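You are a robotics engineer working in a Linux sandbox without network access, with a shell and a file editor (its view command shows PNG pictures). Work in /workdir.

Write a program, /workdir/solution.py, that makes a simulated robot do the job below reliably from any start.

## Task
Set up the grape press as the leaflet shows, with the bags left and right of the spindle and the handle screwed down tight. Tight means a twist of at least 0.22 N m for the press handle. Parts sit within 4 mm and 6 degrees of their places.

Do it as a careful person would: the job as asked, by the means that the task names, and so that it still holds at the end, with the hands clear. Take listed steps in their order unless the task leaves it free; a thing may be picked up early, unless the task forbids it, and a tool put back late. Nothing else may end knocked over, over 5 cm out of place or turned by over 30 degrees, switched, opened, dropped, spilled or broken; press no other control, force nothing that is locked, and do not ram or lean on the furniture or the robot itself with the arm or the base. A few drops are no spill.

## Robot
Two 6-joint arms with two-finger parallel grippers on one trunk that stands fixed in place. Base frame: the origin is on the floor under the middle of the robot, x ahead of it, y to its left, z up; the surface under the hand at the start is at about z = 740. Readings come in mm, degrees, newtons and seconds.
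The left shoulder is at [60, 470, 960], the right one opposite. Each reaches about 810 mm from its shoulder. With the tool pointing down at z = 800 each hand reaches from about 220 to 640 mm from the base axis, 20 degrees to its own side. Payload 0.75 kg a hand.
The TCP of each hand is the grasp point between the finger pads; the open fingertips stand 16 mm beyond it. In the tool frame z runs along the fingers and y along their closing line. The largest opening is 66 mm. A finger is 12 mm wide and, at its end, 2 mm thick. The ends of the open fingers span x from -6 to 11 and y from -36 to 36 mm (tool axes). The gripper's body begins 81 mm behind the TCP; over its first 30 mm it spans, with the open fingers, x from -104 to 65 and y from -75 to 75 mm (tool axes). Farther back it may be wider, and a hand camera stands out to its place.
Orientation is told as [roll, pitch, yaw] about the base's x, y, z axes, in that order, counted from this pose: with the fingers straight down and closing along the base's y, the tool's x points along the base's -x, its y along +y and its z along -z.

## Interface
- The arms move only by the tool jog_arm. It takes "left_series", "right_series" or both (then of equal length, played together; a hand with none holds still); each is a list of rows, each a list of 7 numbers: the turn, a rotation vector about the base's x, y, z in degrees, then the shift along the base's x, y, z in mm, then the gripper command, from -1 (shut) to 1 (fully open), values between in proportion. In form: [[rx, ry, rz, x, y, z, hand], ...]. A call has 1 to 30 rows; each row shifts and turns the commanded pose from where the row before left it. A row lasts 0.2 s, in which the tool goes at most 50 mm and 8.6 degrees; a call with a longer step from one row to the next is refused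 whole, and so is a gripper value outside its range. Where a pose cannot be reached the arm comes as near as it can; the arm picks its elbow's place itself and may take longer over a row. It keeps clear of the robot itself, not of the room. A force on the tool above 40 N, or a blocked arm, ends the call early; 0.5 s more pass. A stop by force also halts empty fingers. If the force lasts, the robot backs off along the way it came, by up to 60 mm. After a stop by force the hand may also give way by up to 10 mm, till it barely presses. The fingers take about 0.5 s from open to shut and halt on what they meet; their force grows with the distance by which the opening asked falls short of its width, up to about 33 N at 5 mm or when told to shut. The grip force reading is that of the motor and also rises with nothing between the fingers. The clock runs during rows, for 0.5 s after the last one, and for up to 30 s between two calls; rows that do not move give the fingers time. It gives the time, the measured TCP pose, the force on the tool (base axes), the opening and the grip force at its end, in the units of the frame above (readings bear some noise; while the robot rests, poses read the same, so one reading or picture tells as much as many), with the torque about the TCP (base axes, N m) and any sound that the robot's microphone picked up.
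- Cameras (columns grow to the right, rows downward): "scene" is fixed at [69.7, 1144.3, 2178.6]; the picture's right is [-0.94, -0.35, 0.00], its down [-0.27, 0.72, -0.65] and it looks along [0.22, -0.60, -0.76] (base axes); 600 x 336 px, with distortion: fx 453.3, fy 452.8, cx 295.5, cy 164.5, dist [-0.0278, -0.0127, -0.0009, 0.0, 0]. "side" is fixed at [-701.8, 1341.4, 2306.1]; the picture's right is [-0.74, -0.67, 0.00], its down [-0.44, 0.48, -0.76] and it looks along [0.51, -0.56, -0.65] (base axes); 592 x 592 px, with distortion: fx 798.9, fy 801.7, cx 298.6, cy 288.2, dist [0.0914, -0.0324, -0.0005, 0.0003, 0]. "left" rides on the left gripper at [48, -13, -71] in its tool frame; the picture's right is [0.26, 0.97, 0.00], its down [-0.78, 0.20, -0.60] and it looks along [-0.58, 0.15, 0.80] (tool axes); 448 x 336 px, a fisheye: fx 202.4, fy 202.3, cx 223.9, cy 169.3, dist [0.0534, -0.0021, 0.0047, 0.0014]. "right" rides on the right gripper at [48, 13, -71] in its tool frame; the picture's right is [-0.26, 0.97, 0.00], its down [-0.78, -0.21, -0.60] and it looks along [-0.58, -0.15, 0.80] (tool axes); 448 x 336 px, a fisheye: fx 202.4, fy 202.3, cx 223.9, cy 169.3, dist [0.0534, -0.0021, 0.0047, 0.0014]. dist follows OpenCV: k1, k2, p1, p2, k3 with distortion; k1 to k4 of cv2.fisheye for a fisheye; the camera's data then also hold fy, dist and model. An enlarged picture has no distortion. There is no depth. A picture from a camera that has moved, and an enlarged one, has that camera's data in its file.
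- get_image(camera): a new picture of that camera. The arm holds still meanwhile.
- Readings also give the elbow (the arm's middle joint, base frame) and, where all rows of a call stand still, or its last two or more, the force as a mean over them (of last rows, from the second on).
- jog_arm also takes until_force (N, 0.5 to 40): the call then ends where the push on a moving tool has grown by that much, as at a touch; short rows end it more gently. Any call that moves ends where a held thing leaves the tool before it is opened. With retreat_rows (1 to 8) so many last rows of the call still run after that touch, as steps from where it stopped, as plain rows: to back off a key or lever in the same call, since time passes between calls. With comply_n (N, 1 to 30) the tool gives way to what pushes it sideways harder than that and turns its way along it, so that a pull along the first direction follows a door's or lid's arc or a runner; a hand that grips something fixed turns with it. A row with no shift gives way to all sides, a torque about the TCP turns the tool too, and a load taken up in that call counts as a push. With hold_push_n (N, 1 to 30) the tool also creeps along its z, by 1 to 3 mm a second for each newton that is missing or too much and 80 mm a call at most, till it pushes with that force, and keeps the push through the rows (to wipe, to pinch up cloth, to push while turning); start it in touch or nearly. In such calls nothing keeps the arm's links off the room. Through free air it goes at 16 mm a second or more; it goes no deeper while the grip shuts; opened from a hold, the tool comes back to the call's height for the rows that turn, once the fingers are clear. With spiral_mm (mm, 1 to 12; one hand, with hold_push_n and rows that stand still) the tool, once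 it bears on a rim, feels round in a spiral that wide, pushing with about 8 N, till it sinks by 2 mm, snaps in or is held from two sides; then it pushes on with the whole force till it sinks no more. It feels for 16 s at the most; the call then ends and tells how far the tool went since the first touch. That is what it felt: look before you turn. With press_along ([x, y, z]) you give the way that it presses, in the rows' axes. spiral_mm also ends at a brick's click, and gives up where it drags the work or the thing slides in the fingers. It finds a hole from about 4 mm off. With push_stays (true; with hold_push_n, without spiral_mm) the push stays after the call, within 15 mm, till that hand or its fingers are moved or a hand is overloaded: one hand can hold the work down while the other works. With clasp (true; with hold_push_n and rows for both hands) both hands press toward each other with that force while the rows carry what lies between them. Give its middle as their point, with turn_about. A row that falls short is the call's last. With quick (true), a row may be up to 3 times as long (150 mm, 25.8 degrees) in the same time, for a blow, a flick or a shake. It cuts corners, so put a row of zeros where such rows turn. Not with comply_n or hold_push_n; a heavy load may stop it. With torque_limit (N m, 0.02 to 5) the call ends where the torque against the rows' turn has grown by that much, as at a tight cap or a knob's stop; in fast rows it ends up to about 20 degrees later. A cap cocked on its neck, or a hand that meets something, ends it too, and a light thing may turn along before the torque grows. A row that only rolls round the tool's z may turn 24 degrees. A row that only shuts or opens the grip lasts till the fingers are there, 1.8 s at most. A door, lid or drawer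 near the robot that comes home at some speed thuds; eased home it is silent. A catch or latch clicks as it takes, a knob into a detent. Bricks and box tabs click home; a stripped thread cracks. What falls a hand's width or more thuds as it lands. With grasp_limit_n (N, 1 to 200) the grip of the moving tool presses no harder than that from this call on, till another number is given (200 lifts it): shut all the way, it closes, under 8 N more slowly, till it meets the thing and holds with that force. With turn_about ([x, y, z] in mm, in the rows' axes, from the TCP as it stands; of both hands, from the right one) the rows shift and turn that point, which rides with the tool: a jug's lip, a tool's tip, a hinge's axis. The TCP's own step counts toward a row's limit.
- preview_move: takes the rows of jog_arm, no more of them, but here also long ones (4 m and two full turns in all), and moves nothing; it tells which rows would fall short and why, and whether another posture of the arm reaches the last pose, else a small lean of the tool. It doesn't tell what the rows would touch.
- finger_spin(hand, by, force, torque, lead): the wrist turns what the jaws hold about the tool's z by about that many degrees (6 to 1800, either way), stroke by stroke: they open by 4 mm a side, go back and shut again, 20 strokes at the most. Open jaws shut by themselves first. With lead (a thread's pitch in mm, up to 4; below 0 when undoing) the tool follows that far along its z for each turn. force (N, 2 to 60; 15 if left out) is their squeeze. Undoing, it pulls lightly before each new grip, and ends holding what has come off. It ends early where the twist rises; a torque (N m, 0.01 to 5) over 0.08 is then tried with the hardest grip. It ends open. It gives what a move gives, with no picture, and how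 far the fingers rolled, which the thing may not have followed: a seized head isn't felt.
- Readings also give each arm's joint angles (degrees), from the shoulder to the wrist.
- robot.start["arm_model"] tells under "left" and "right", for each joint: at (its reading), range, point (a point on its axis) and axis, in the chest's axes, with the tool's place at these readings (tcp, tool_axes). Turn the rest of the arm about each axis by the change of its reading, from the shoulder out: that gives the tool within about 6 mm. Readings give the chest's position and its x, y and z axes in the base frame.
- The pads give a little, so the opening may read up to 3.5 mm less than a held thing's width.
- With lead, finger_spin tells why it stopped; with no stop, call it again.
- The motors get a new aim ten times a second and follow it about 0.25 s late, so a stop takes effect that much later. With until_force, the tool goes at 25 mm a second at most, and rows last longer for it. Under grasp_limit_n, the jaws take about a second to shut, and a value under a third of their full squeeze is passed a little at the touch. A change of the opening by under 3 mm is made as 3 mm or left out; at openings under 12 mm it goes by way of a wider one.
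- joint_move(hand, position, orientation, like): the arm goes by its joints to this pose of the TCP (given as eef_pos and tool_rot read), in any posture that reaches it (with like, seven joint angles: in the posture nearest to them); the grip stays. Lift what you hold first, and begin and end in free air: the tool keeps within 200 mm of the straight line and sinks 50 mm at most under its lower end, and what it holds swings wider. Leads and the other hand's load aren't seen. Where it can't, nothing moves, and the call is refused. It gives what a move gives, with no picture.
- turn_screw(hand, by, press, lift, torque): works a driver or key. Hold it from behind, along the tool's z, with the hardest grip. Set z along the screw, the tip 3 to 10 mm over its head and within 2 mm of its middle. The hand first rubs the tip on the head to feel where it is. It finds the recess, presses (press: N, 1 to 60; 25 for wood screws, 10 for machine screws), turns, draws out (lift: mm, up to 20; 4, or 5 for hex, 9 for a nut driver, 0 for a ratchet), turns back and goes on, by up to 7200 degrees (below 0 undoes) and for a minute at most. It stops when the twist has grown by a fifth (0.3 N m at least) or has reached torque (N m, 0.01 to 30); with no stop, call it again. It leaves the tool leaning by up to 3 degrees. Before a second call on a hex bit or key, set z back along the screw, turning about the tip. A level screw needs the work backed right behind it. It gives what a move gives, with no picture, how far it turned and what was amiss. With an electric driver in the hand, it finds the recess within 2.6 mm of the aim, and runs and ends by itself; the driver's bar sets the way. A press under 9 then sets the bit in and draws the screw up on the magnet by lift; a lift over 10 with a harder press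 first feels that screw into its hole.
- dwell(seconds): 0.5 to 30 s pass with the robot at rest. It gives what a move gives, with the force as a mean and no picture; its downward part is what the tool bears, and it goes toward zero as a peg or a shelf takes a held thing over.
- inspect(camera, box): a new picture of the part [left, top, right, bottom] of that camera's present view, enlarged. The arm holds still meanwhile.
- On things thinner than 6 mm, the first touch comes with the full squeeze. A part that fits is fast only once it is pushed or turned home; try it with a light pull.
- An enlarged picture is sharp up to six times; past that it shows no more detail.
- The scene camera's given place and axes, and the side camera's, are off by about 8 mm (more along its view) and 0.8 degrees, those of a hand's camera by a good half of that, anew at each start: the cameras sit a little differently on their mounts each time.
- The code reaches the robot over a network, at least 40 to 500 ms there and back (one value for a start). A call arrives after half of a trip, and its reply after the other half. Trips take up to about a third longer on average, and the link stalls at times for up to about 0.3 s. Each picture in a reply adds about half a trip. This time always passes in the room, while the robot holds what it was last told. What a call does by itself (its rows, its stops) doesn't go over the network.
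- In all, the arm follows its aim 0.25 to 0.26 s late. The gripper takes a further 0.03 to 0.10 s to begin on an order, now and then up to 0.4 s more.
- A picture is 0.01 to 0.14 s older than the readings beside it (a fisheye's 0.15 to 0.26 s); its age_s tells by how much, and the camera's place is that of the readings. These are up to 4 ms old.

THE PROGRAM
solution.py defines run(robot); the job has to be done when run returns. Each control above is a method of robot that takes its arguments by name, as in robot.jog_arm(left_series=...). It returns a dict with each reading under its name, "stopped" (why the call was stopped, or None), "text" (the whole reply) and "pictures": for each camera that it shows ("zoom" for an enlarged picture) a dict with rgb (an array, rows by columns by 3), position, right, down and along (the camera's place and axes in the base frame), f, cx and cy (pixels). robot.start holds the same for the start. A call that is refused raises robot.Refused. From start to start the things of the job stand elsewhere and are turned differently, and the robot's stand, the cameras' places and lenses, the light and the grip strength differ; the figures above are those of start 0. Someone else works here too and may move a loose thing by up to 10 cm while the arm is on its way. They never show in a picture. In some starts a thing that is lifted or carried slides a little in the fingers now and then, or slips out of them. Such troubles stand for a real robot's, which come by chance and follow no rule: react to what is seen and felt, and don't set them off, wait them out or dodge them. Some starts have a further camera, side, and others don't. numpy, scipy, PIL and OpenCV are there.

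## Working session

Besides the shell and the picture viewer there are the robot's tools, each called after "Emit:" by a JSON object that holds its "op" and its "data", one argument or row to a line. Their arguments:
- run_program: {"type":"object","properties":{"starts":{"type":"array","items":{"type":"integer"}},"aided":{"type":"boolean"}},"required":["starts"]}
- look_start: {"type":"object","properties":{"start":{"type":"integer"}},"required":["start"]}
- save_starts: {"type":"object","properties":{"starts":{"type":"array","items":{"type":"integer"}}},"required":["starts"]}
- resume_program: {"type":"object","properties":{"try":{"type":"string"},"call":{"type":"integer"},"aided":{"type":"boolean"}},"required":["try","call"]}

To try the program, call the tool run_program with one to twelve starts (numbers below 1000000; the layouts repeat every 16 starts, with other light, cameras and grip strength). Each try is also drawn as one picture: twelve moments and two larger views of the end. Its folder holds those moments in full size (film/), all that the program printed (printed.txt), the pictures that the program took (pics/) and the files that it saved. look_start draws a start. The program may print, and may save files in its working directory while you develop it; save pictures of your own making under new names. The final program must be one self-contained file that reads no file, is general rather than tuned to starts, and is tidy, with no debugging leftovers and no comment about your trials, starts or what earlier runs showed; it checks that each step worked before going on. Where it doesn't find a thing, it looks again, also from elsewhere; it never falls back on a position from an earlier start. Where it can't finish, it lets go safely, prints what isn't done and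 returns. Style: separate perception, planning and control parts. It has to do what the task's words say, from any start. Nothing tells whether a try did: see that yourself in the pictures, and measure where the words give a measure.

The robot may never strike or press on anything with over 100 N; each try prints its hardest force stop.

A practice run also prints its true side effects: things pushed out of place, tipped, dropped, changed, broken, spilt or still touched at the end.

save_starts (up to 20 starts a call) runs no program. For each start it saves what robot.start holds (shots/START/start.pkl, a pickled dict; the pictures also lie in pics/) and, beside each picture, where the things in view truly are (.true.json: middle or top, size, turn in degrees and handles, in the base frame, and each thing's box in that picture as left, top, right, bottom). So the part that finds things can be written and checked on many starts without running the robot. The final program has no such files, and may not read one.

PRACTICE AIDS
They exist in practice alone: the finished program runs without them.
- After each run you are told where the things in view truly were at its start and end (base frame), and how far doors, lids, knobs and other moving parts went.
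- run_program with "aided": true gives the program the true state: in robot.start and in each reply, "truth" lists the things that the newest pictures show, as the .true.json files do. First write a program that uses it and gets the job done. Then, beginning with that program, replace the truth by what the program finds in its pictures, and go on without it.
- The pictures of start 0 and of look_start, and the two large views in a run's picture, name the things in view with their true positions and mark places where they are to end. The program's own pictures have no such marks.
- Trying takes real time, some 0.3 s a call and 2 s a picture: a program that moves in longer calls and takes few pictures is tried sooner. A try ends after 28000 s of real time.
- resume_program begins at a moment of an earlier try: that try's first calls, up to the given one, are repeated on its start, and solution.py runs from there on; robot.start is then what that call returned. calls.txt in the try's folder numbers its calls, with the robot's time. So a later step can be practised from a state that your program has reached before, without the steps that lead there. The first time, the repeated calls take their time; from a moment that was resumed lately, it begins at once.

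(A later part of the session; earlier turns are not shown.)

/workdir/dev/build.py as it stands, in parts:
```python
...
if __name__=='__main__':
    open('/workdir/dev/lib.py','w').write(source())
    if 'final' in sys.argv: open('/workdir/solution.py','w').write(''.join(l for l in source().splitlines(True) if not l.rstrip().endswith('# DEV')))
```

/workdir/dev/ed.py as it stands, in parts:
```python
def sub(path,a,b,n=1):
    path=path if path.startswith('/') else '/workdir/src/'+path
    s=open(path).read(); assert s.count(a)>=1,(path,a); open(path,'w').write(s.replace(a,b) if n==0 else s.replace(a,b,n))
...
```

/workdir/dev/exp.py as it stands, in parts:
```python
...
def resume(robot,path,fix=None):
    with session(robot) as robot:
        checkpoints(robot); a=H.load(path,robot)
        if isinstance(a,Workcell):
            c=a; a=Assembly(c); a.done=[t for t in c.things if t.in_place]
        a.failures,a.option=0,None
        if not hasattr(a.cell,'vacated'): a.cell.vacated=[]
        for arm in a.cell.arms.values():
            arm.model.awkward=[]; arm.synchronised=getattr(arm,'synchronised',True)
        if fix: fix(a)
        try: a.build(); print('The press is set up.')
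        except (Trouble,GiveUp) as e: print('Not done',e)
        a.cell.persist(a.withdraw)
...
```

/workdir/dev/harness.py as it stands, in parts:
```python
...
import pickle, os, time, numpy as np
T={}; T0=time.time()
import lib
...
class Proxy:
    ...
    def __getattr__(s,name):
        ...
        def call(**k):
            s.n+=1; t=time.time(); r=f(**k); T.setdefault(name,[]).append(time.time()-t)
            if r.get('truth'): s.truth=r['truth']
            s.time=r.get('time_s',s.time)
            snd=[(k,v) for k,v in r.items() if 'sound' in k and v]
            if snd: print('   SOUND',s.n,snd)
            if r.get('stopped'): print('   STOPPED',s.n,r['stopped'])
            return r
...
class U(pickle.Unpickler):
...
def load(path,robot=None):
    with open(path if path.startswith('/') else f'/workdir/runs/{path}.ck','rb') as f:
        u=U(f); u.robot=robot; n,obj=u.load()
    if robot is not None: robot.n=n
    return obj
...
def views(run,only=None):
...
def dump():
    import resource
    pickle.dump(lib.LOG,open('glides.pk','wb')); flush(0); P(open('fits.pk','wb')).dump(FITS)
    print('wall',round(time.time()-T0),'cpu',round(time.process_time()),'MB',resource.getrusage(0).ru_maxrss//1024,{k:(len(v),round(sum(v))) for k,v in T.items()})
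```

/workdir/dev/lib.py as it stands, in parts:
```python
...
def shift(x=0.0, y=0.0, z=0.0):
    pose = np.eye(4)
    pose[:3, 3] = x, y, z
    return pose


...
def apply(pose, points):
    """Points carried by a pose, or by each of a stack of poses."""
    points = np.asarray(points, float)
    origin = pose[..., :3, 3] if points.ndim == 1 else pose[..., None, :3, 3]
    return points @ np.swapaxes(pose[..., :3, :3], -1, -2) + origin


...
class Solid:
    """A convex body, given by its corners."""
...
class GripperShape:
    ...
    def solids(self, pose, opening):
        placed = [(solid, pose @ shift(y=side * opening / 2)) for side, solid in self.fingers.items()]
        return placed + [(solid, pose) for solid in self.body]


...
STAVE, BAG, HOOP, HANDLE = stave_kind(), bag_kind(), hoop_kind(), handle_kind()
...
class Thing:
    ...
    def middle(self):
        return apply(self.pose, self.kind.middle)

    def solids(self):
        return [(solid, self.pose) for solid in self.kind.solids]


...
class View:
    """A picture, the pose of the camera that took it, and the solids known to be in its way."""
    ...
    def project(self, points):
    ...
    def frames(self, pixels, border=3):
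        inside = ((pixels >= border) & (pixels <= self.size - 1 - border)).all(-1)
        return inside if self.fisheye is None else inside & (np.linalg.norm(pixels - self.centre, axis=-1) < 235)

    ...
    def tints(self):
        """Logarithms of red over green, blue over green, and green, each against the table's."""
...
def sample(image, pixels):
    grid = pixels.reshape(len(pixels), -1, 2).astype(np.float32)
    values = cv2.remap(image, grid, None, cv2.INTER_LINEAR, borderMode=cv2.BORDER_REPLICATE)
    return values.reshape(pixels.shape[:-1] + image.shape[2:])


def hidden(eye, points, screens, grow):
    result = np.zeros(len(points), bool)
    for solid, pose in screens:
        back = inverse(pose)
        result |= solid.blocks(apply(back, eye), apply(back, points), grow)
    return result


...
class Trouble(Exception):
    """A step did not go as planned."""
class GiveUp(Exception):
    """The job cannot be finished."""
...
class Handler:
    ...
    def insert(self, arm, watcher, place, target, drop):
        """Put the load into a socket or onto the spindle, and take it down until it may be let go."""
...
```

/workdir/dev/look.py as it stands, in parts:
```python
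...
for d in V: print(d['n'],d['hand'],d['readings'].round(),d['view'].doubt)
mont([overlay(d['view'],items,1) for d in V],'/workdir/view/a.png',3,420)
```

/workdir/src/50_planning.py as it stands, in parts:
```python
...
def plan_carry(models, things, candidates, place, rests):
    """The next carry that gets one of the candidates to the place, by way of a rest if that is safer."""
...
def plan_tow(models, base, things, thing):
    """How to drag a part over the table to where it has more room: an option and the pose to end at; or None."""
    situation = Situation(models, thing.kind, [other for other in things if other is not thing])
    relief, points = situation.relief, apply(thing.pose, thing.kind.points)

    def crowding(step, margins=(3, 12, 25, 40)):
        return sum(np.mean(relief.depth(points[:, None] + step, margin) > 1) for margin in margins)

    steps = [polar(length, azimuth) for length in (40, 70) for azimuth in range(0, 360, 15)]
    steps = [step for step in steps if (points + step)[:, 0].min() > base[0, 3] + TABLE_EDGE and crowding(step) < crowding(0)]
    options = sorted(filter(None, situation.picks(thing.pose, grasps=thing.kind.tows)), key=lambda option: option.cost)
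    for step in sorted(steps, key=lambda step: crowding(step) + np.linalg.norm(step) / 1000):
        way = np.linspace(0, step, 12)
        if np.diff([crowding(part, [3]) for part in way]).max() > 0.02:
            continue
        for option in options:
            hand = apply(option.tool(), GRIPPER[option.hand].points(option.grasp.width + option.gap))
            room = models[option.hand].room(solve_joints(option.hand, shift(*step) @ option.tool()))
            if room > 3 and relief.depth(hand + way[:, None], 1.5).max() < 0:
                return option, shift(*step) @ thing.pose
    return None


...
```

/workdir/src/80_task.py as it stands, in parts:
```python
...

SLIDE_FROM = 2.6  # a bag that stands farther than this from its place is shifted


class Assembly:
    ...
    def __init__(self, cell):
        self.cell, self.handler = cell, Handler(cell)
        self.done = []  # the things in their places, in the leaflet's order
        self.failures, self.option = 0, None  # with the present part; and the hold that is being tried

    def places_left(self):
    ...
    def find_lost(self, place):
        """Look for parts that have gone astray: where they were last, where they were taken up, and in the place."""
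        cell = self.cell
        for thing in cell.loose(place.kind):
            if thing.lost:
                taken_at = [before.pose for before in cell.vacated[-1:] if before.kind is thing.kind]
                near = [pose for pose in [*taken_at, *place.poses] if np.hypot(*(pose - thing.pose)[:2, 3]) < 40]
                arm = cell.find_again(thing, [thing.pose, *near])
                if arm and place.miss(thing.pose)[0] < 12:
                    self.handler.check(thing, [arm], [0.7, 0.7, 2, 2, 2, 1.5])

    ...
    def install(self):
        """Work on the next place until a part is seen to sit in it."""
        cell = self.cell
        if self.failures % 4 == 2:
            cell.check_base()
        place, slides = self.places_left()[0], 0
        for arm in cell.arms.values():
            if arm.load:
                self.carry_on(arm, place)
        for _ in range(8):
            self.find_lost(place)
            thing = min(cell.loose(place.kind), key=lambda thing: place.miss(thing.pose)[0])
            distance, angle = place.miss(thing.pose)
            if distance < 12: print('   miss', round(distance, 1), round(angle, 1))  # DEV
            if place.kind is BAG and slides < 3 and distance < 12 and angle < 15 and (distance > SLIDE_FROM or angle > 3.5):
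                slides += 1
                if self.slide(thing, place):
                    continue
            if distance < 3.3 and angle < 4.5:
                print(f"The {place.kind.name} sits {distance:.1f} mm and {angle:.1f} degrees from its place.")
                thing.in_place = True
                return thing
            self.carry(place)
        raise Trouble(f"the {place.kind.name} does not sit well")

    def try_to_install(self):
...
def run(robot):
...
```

View /workdir/runs/042_start108/film.png

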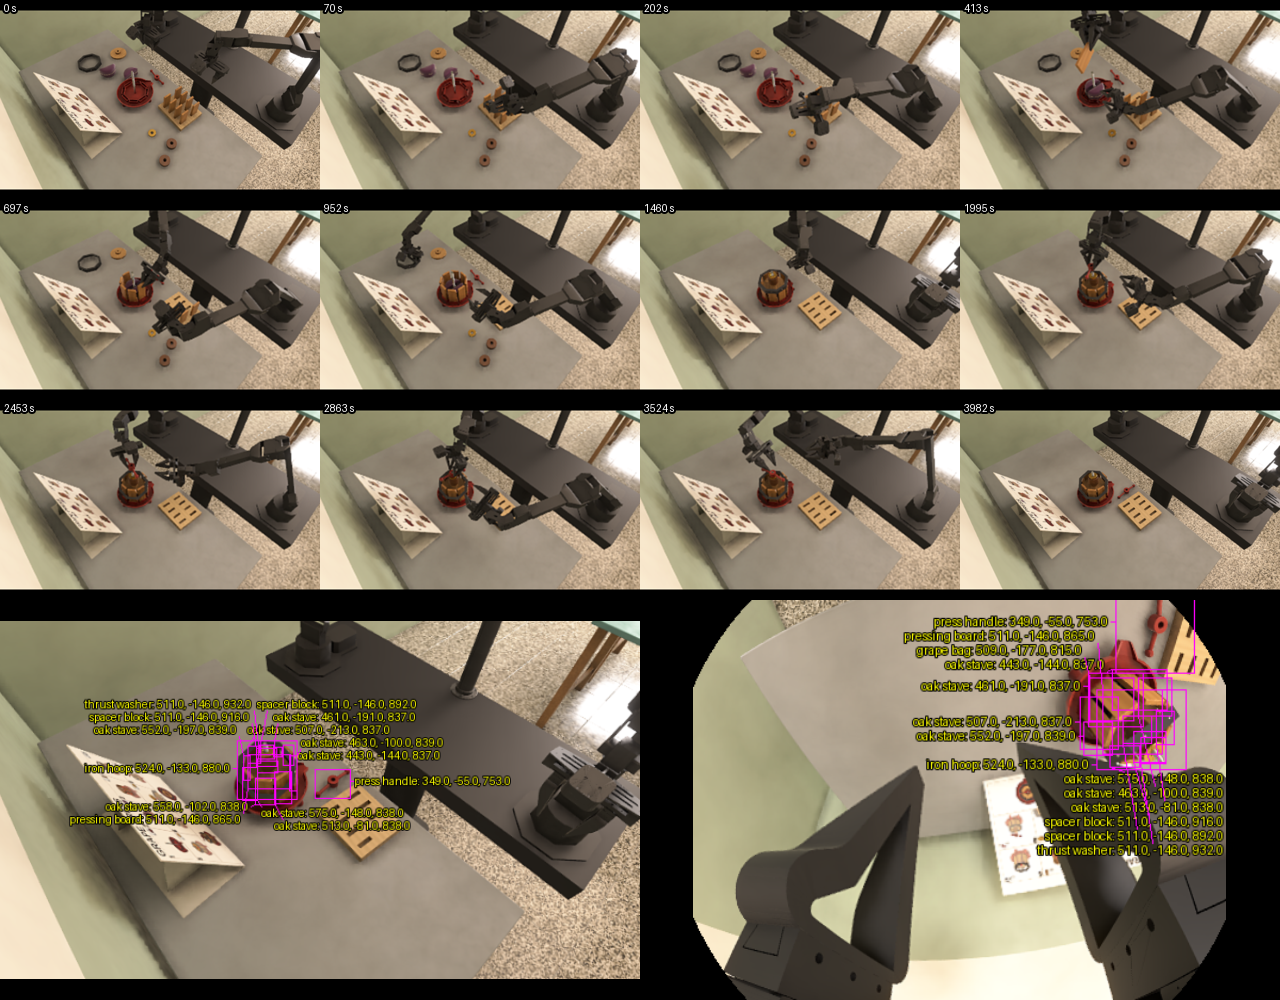

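```bash
cd /workdir; for f in runs/0{25,28,32,34,35,37,40}_*/log.txt runs/036_*/printed.txt; do [ -f $f ] && grep -H -B12 "left the tool" $f | grep -v Trouble | awk -v f=$f '/ call [0-9]+ (left|right) tilt/{k=$0} /STOPPED/{print f, "|", substr(k,index(k,"txt")+4,45), "|", substr($0,index($0,"STOPPED"),40)}'; done | cut -c1-170; echo; grep -c "left the tool" runs/036_*/printed.txt | tr '\n' ' '; echo; grep -H "Trouble" runs/0{32,34,40}_*/log.txt runs/036_*/printed.txt | sed 's/:Trouble//; s/runs.//; s/log.txt//; s/printed.txt//' | cut -c1-120 | uniq -c
```

```text
runs/028_start35/log.txt | bag call 138 right tilt 0 w 45 drop 0 cost 0. | STOPPED 152 stopped in row 12 (right han
runs/028_start39/log.txt | bag call 141 right tilt 30 w 43 drop 0 cost 1 | STOPPED 153 stopped in row 5 (right hand
runs/028_start44/log.txt | bag call 138 right tilt 35 w 43 drop 0 cost 1 | STOPPED 151 stopped in row 5 (right hand
runs/032_start55/log.txt | bag call 181 right tilt 30 w 43 drop 0 cost 1 | STOPPED 198 stopped in row 5 (right hand
runs/032_start55/log.txt | stave call 997 right tilt 70 w 42 drop 0 cost | STOPPED 1021 stopped in row 1 (right han
runs/032_start60/log.txt | bag call 288 right tilt 20 w 43 drop 0 cost 2 | STOPPED 303 stopped in row 5 (right hand
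runs/034_start70/log.txt | bag call 305 right tilt 35 w 43 drop 3 cost 2 | STOPPED 323 stopped in row 9 (right hand
runs/037_start81/log.txt | stave call 835 left tilt 35 w 42 drop 12 cost | STOPPED 851 stopped in row 7 (left hand)
runs/037_start84/log.txt | spacer call 1082 left tilt 50 w 52 drop 0 cos | STOPPED 1101 stopped in row 5 (left hand
runs/037_start85/log.txt | stave call 739 left tilt 40 w 10 drop 0 cost  | STOPPED 751 stopped in row 5 (left hand)
runs/037_start85/log.txt | board call 1035 right tilt 35 w 40 drop 0 cos | STOPPED 1051 stopped in row 5 (right han
runs/037_start85/log.txt | spacer call 1171 left tilt 50 w 52 drop 0 cos | STOPPED 1189 stopped in row 7 (left hand
runs/037_start85/log.txt | spacer call 1205 left tilt 55 w 52 drop 0 cos | STOPPED 1222 stopped in row 5 (left hand
runs/040_start101/log.txt | spacer call 946 left tilt 50 w 52 drop 0 cost | STOPPED 958 stopped in row 5 (left hand)
runs/040_start102/log.txt | bag call 263 right tilt 30 w 45 drop 0 cost 1 | STOPPED 281 stopped in row 5 (right hand
runs/040_start102/log.txt | hoop call 893 right tilt 45 w 14 drop 9 cost  | STOPPED 907 stopped in row 5 (right hand
runs/040_start107/log.txt | bag call 181 right tilt 0 w 45 drop 0 cost 0. | STOPPED 194 stopped in row 5 (right hand
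runs/040_start107/log.txt | bag call 181 right tilt 0 w 45 drop 0 cost 0. | STOPPED 1333 stopped in row 2 (left hand
runs/040_start108/log.txt | handle call 1121 right tilt 15 w 34 drop 0 co | STOPPED 1136 stopped in row 5 (right han
runs/040_start110/log.txt | board call 880 right tilt 45 w 40 drop 5 cost | STOPPED 894 stopped in row 8 (right hand

runs/036_start80/printed.txt:0 runs/036_start81/printed.txt:1 runs/036_start82/printed.txt:0 runs/036_start83/printed.txt:0 runs/036_start84/printed.txt:1 runs/036_start85/printed.txt:0 runs/036_start86/printed.txt:0 runs/036_start87/printed.txt:0 runs/036_start88/printed.txt:1 runs/036_start89/printed.txt:0 runs/036_start90/printed.txt:0 runs/036_start91/printed.txt:0 
      1 032_start48/: the right hand is held up by something.
      1 032_start48/: the bag is not seen in the hand.
      1 032_start48/: the bag is not where it was.
      1 032_start51/: the stave is not where it was.
      1 032_start54/: the right hand is held up by something.
     16 032_start54/: the right arm finds no free way.
      1 032_start55/: the right arm stopped: stopped in row 5 (right hand): the held thing left the tool; the commanded pose is 
      1 032_start55/: the right hand is held up by something.
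      1 032_start55/: the stave has slid in the fingers.
      1 032_start55/: the right arm stopped: stopped in row 1 (right hand): the held thing left the tool; the commanded pose is 
      1 032_start55/: the spacer has slid in the fingers.
      1 032_start56/: the board is not where it was.
      1 032_start57/: the right hand is held up by something.
      1 032_start57/: the bag has slid in the fingers.
      1 032_start58/: the board is not where it was.
      1 032_start60/: the right arm stopped: stopped in row 5 (right hand): the held thing left the tool; the commanded pose is 
      1 032_start61/: the left hand is held up by something.
      1 032_start61/: the fingers did not shut on the handle.
      1 032_start62/: the bag is not where it was.
      3 032_start62/: the right hand is held up by something.
      1 032_start62/: the left hand is held up by something.
      1 032_start62/: the left arm stopped: stopped in row 8 (left hand): the force on the tool passed its limit at 40 N (the re
      1 032_start63/: the bag has slid in the fingers.
      1 034_start70/: the right arm stopped in row 9 (right hand): the held thing left the tool; the commanded pose is now the m
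     11 034_start70/: the bag is not where it was.
      1 034_start78/: the left hand is held up by something.
      1 040_start101/: the left hand is held up by something.
      1 040_start101/: the left arm stopped in row 5 (left hand): the held thing left the tool; the commanded pose is now the me
      2 040_start102/: the right arm stopped in row 5 (right hand): the held thing left the tool; the commanded pose is now the 
      1 040_start102/: the board is not where it was.
      1 040_start105/: the bag is not where it was.
      1 040_start107/: the right arm stopped in row 5 (right hand): the held thing left the tool; the commanded pose is now the 
      1 040_start107/: the stave is not where it was.
      1 040_start107/: the left arm stopped in row 2 (left hand): the held thing left the tool; the commanded pose is now the me
      1 040_start108/: the right arm stopped in row 5 (right hand): the held thing left the tool; the commanded pose is now the 
      1 040_start110/: the stave has slid in the fingers.
      1 040_start110/: the right arm stopped in row 8 (right hand): the held thing left the tool; the commanded pose is now the 
      1 040_start96/: the bag is not where it was.
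      1 040_start99/: the stave is not where it was.
      1 036_start81/: the bag is not where it was.
      1 036_start81/: the right hand is held up by something.
      1 036_start81/: the right arm stopped in row 6 (right hand): the held thing left the tool; the commanded pose is now the m
      1 036_start81/: the fingers did not shut on the handle.
      1 036_start82/: the left hand is held up by something.
      1 036_start83/: the bag is not where it was.
      1 036_start83/: the stave is not where it was.
      1 036_start84/: the right arm stopped in row 5 (right hand): the held thing left the tool; the commanded pose is now the m
      2 036_start84/: the left hand is held up by something.
      2 036_start84/: the handle is not where it was.
      1 036_start84/: the left hand is held up by something.
      1 036_start84/: the handle is not where it was.
      1 036_start85/: the right hand is held up by something.
      1 036_start87/: the left arm stopped in row 15 (left hand): the force on the tool passed its limit at 40 N (the readings a
      1 036_start87/: the right hand is held up by something.
      1 036_start88/: the board is not where it was.
      1 036_start88/: the left arm stopped in row 6 (left hand): the held thing left the tool; the commanded pose is now the mea
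      5 036_start89/: the right hand is held up by something.
      1 036_start89/: the handle is not where it was.
      1 036_start91/: the bag is not where it was.
      1 036_start91/: the stave is not where it was.
      1 036_start91/: the left hand is held up by something.
```

```bash
cd /workdir; cat > /tmp/e.py <<'E'
import sys; sys.path.insert(0,'/workdir/dev')
from ed import *
sub('50_planning.py',"return option, shift(*step) @ thing.pose","return option, shift(*step) @ option.part_pose")
sub('80_task.py',"""        self.failures, self.option = 0, None  # with the present part; and the hold that is being tried
""","""        self.carries = self.failures = 0  # with the present part
        self.option = None  # the hold that is being tried
""")
sub('80_task.py',"""        cell = self.cell
        carry = plan_carry(""","""        cell = self.cell
        self.carries += 1
        if self.carries > MOST_CARRIES:
            raise GiveUp(f"the {place.kind.name} does not come to sit well")
        carry = plan_carry(""")
sub('80_task.py',"""SLIDE_FROM = 2.6  # a bag that stands farther than this from its place is shifted
""","""SLIDE_FROM = 2.6  # a bag that stands farther than this from its place is shifted
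MOST_CARRIES = 11  # for one place
""")
sub('80_task.py',"""        for _ in range(8):
            self.find_lost(place)""","""        while True:
            self.find_lost(place)""")
sub('80_task.py',"""            self.carry(place)
        raise Trouble(f"the {place.kind.name} does not sit well")
""","""            self.carry(place)
""")
sub('80_task.py',"self.failures, self.option = 0, None\n            for model","self.carries, self.failures, self.option = 0, 0, None\n            for model")
sub('/workdir/dev/exp.py',"a.failures,a.option=0,None","a.carries,a.failures,a.option=0,0,None")
sub('/workdir/dev/harness.py',"            s.n+=1; t=time.time();","            if time.time()-T0>CAP[0]: raise RuntimeError('wall cap')\n            s.n+=1; t=time.time();")
sub('/workdir/dev/harness.py',"T={}; T0=time.time()","T={}; T0=time.time(); CAP=[3300]")
E
python3 /tmp/e.py; python3 dev/build.py; grep -h "^wall" runs/040_*/log.txt | cut -c1-30 | tr '\n' ';'
cat > /tmp/drops.py <<'E'
import sys; sys.path.insert(0,'/workdir/dev')
from offline import *; import harness as H, glob, os, pickle
def cases():
    for f in sorted(glob.glob('/workdir/runs/041_*/drops*.pk')):
        u=H.U(open(f,'rb')); u.robot=None; d=u.load(); run=f.split('/')[-2]; d['name']=run[-3:]+f[-5:-3]
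        c='/tmp/dv_'+d['name']
        if not os.path.exists(c): pickle.dump([(x['view'].picture,x['view'].pose,[(s.corners,p) for s,p in x['view'].screens]) for x in H.views(run,range(d['n0'],d['n1']+1))],open(c,'wb'))
        d['views']=[View(pic,pose,[(Solid(c),p) for c,p in scr]) for pic,pose,scr in pickle.load(open(c,'rb'))]
        known=[t.middle() for t in d['things'] if t.kind is STAVE]
        d['true']=[t for T in d['truth'] for t in T or [] if 'stave' in t['name'] and all(np.linalg.norm(k-t['centre'])>9 for k in known)]
        yield d
if __name__=='__main__':
    for d in cases(): print(d['name'],len(d['views']),'h',round(d['at'][2,3]-d['was'][2,3]),(d['was']@shift(*STAVE.middle))[:3,3].round(),list({(tuple(t['centre']),t['tilt'],t['yaw']) for t in d['true']}))
E
python3 /tmp/drops.py
```

```text
wall 3144 cpu 121 MB 339 {'jog;wall 3154 cpu 226 MB 343 {'jog;wall 3065 cpu 132 MB 341 {'jog;wall 2675 cpu 132 MB 343 {'jog;wall 3219 cpu 137 MB 329 {'jog;wall 3021 cpu 165 MB 343 {'jog;wall 2090 cpu 96 MB 326 {'jog_;wall 3278 cpu 184 MB 331 {'jog;wall 3221 cpu 142 MB 343 {'jog;wall 3198 cpu 216 MB 345 {'jog;wall 3067 cpu 155 MB 342 {'jog;wall 1093 cpu 103 MB 340 {'jog;112s0 3 h 48 [428. 247. 803.] [((336.0, 264.0, 807.0), 13, -98.0), ((402.0, 255.0, 803.0), 39, -98.0)]
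112s2 3 h 55 [434. 290. 803.] [((432.0, 295.0, 803.0), 0, -98.0), ((403.0, 255.0, 803.0), 38, -98.0), ((336.0, 264.0, 807.0), 12, -98.0)]
113s0 3 h 112 [385. 153. 804.] [((414.0, 159.0, 805.0), 40, -91.0), ((477.0, 151.0, 806.0), 12, -92.0)]
113s1 3 h 94 [477. 151. 805.] [((486.0, 58.0, 751.0), 90, 145.0), ((422.0, 88.0, 745.0), 90, -62.0)]
113s2 3 h 154 [466. 193. 804.] [((557.0, 154.0, 745.0), 90, -44.0), ((486.0, 58.0, 751.0), 90, 145.0), ((422.0, 88.0, 745.0), 90, -63.0)]
114s0 3 h 114 [348. 148. 802.] [((329.0, 53.0, 745.0), 90, 67.0)]
114s1 3 h 117 [358. 236. 801.] [((329.0, 53.0, 745.0), 90, 67.0), ((377.0, 228.0, 810.0), 23, -99.0)]
114s2 3 h 94 [427. 137. 801.] [((426.0, 128.0, 803.0), 8, -98.0), ((329.0, 53.0, 745.0), 90, 67.0), ((377.0, 228.0, 810.0), 23, -99.0)]
115s0 3 h 135 [477. 176. 802.] [((480.0, 174.0, 803.0), 0, -110.0)]
115s1 3 h 42 [445. 327. 801.] [((449.0, 326.0, 803.0), 0, -110.0), ((480.0, 174.0, 803.0), 0, -110.0)]
115s2 3 h 58 [402. 203. 802.] [((394.0, 162.0, 767.0), 108, 70.0), ((449.0, 326.0, 803.0), 0, -110.0), ((480.0, 174.0, 803.0), 0, -110.0)]
116s0 3 h 102 [402. 166. 802.] [((-6.0, 500.0, 5.0), 90, 130.0)]
116s1 3 h 112 [414. 208. 801.] [((450.0, 193.0, 803.0), 54, -91.0), ((-6.0, 500.0, 5.0), 90, 130.0), ((472.0, 138.0, 804.0), 8, -105.0)]
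118s0 3 h 67 [436. 198. 803.] [((435.0, 199.0, 804.0), 4, -74.0)]
118s1 3 h 104 [512. 221. 803.] [((435.0, 199.0, 804.0), 4, -74.0), ((513.0, 218.0, 803.0), 0, -72.0)]
118s2 3 h 53 [500. 262. 803.] [((468.0, 220.0, 817.0), 31, -120.0), ((513.0, 218.0, 803.0), 0, -72.0), ((435.0, 189.0, 804.0), 8, -74.0)]
119s0 3 h 63 [432. 143. 802.] [((449.0, 139.0, 804.0), 37, -88.0)]
119s1 3 h 129 [431. 187. 802.] [((424.0, 181.0, 803.0), 0, -88.0), ((449.0, 139.0, 804.0), 37, -88.0)]
119s2 3 h 47 [509. 231. 802.] [((424.0, 181.0, 803.0), 0, -88.0), ((449.0, 139.0, 804.0), 37, -88.0), ((503.0, 222.0, 803.0), 8, -88.0)]
120s0 3 h 108 [484.  74. 802.] [((506.0, 74.0, 823.0), 0, -90.0)]
120s1 3 h 108 [485. 118. 801.] [((506.0, 74.0, 823.0), 0, -90.0), ((477.0, 116.0, 803.0), 0, -90.0)]
120s2 3 h 107 [483. 161. 801.] [((506.0, 74.0, 823.0), 0, -90.0), ((477.0, 116.0, 803.0), 0, -90.0), ((476.0, 154.0, 803.0), 8, -91.0)]
121s0 3 h 113 [333.  65. 804.] [((408.0, 264.0, 5.0), 90, 40.0)]
121s1 3 h 116 [415.  65. 803.] [((416.0, 117.0, 803.0), 8, -91.0), ((408.0, 264.0, 5.0), 90, 40.0), ((415.0, 61.0, 803.0), 8, -91.0)]
121s2 3 h 90 [335. 112. 802.] [((416.0, 117.0, 803.0), 8, -91.0), ((408.0, 264.0, 5.0), 90, 40.0), ((353.0, 121.0, 811.0), 23, -91.0), ((415.0, 61.0, 803.0), 8, -91.0)]
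122s0 3 h 61 [400. 173. 803.] [((423.0, 125.0, 763.0), 109, 118.0)]
122s1 3 h 137 [470. 211. 803.] [((470.0, 208.0, 803.0), 0, -62.0), ((423.0, 125.0, 763.0), 109, 118.0)]
122s2 3 h 100 [449. 250. 803.] [((470.0, 208.0, 803.0), 0, -62.0), ((423.0, 125.0, 763.0), 109, 118.0), ((542.0, 257.0, 770.0), 91, -153.0)]
124s0 3 h 118 [350.  32. 802.] [((346.0, 32.0, 803.0), 0, -93.0)]
124s1 3 h 137 [428.  26. 803.] [((346.0, 32.0, 803.0), 0, -93.0), ((507.0, 22.0, 776.0), 106, -88.0)]
124s2 3 h 62 [350.  75. 803.] [((174.0, 107.0, 51.0), 90, 57.0), ((507.0, 22.0, 776.0), 106, -88.0), ((345.0, 26.0, 804.0), 6, -93.0)]
```

```bash
cd /workdir; sed -i 's/CAP=\[3300\]/CAP=[4400]/' dev/harness.py; cat > /tmp/v.py <<'E'
import sys; sys.path.insert(0,'/tmp')
from drops import *
import cv2
tiles=[]
for d in cases():
    if d['name'] not in ('112s0','114s1','115s2','119s0','119s2','122s0'): continue
    row=[]
    for v in d['views']:
        c=v.project(apply(d['was'],[0,0,40])); M=np.float32([[2.2,0,200-2.2*c[0]],[0,2.2,160-2.2*c[1]]])
        row.append(cv2.warpAffine(v.rgb[:,:,::-1],M,(400,320),flags=cv2.INTER_CUBIC))
    cv2.putText(row[0],d['name'],(5,20),0,0.7,(255,255,255),2); tiles.append(np.hstack(row))
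cv2.imwrite('/workdir/view/a.png',np.vstack(tiles[:4]))
E
python3 /tmp/v.py
```

```text
(no output)
```

View /workdir/view/a.png

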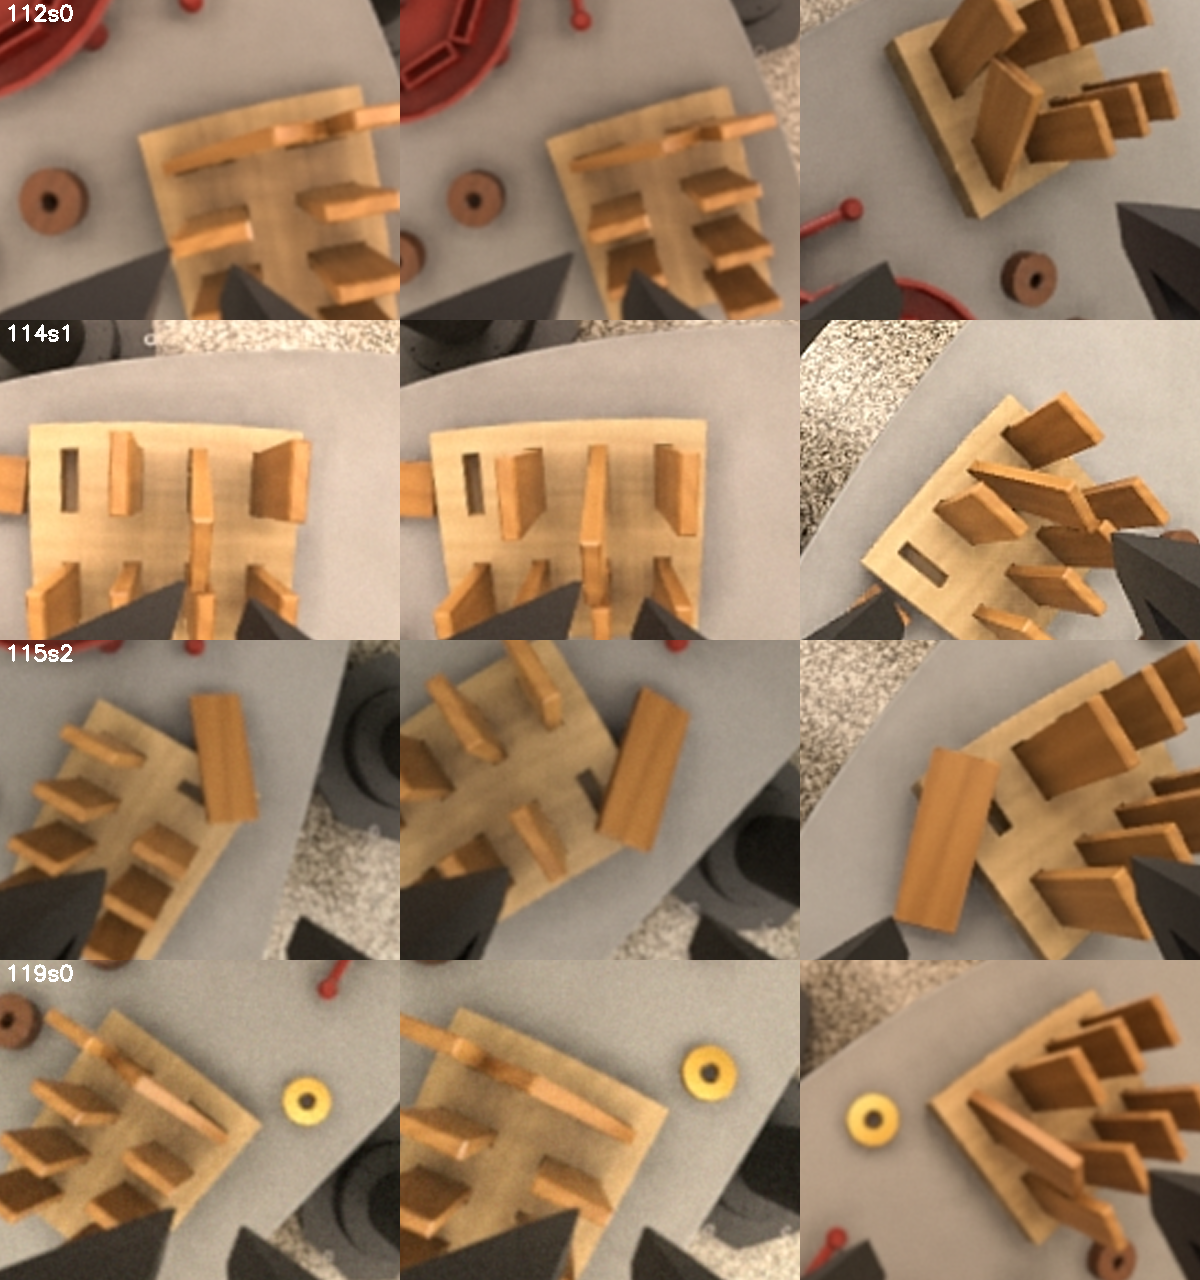

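```bash
cd /workdir; cat > /tmp/v.py <<'E'
import sys; sys.path.insert(0,'/tmp')
from drops import *
import cv2
tiles=[]
np.set_printoptions(precision=2,suppress=True,linewidth=200)
for d in cases():
    rack=[t for t in d['things'] if t.kind is RACK][0]; st=[t for t in d['things'] if t.kind is STAVE]
    if d['name'][-1]=='0':
      out=[]
      for v in d['views']:
        scr=v.screens+[s for t in st for s in t.solids()]
        P=apply(rack.pose,np.array([[x,y,24] for x in range(-80,81,10) for y in range(-70,71,10)],float)); px=v.project(P); ok=v.frames(px)&~hidden(v.eye,P,scr,4)
        a=sample(v.tints,px[ok][None])[0]
        P=np.vstack([apply(t.pose,np.array([[0,y,z] for y in (-10,0,10) for z in range(40,101,10)],float)) for t in st]); px=v.project(P); ok=v.frames(px)&~hidden(v.eye,P,v.screens,4)
        b=sample(v.tints,px[ok][None])[0]
        out.append(f"rack {np.percentile(a[:,0]-a[:,1],[50,90])} st {np.percentile(b[:,0]-b[:,1],[10,50])}")
      print(d['name'],' | '.join(out))
    if d['name'] not in ('112s0','114s1','115s2','119s0'): continue
    row=[]
    for v in d['views']:
        c=v.project(apply(d['was'],[0,0,40])); M=np.float32([[2.2,0,200-2.2*c[0]],[0,2.2,160-2.2*c[1]]])
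        s=np.clip((v.tints[...,0]-v.tints[...,1]-0.4)/0.6,0,1)
        row.append(cv2.warpAffine(cv2.applyColorMap((255*s).astype(np.uint8),cv2.COLORMAP_VIRIDIS),M,(400,320),flags=cv2.INTER_CUBIC))
    tiles.append(np.hstack(row))
cv2.imwrite('/workdir/view/a.png',cv2.resize(np.vstack(tiles[:4]),None,fx=.7,fy=.7,interpolation=cv2.INTER_AREA))
E
python3 /tmp/v.py; sed -n 1,220p src/10_geometry.py | grep -n "^def \|^class \|    def " 
```

```text
112s0 rack [0.21 0.42] st [0.44 0.51] | rack [0.22 0.47] st [0.49 0.58] | rack [0.4  0.76] st [0.68 0.86]
113s0 rack [0.45 0.65] st [0.67 0.77] | rack [0.44 0.59] st [0.65 0.75] | rack [0.45 0.82] st [0.68 0.93]
114s0 rack [0.29 0.35] st [0.57 0.68] | rack [0.31 0.36] st [0.58 0.71] | rack [0.37 0.45] st [0.72 0.94]
115s0 rack [0.26 0.48] st [0.39 0.56] | rack [0.29 0.53] st [0.43 0.57] | rack [0.32 0.64] st [0.58 0.8 ]
116s0 rack [0.43 0.47] st [0.68 0.75] | rack [0.42 0.46] st [0.69 0.74] | rack [0.41 0.47] st [0.71 0.87]
118s0 rack [0.47 0.67] st [0.66 0.74] | rack [0.46 0.63] st [0.7  0.78] | rack [0.2  0.47] st [0.3  0.59]
119s0 rack [0.45 0.5 ] st [0.73 0.82] | rack [0.43 0.53] st [0.69 0.78] | rack [0.5  0.81] st [0.73 1.  ]
120s0 rack [0.33 0.56] st [0.57 0.64] | rack [0.33 0.55] st [0.56 0.63] | rack [0.42 0.76] st [0.66 0.92]
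121s0 rack [0.44 0.48] st [0.69 0.74] | rack [0.43 0.47] st [0.68 0.72] | rack [0.42 0.46] st [0.64 0.94]
122s0 rack [0.42 0.69] st [0.66 0.76] | rack [0.39 0.73] st [0.59 0.69] | rack [0.43 0.73] st [0.68 0.89]
124s0 rack [0.39 0.59] st [0.64 0.73] | rack [0.34 0.53] st [0.55 0.64] | rack [0.43 0.64] st [0.68 0.95]
22:def turn(axis, angle):
33:def shift(x=0.0, y=0.0, z=0.0):
39:def screw(step):
46:def rotation_vector(matrix):
50:def step_between(start, end):
55:def poses_toward(start, end, shift_per_step, turn_per_step):
62:def inverse(pose):
69:def rigid(pose):
74:def apply(pose, points):
81:def unit(vector):
85:def angle_between(a, b):
89:def wrap(angle, period=360.0):
93:def heading(vector):
97:def polar(radius, azimuth, z=0.0):
102:def robust_fit(residuals, start, robust_rows, scale, iterations=3):
115:class Solid:
118:    def __init__(self, corners):
125:    def surface(self, spacing):
136:    def clearance(self, points):
140:    def blocks(self, eye, points, grow):
154:def box(x, y, z):
158:def circle(radius, z=0.0, sides=48):
162:def octagon(apothem, z=0.0):
166:def rectangle(half_x, half_y, z=0.0):
170:def loft(*outlines):
174:def disc(radius, low, high, bevel):
179:def edge_samples(starts, ends, faces, crease, spacing):
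189:def solid_edges(solid, spacing, creases=True):
200:def rim_edges(outline, spacing, facing=UP):
206:def cord_edges(outline, radius, spacing):
211:    def around(angle):
218:def placed_edges(edges, pose):
```

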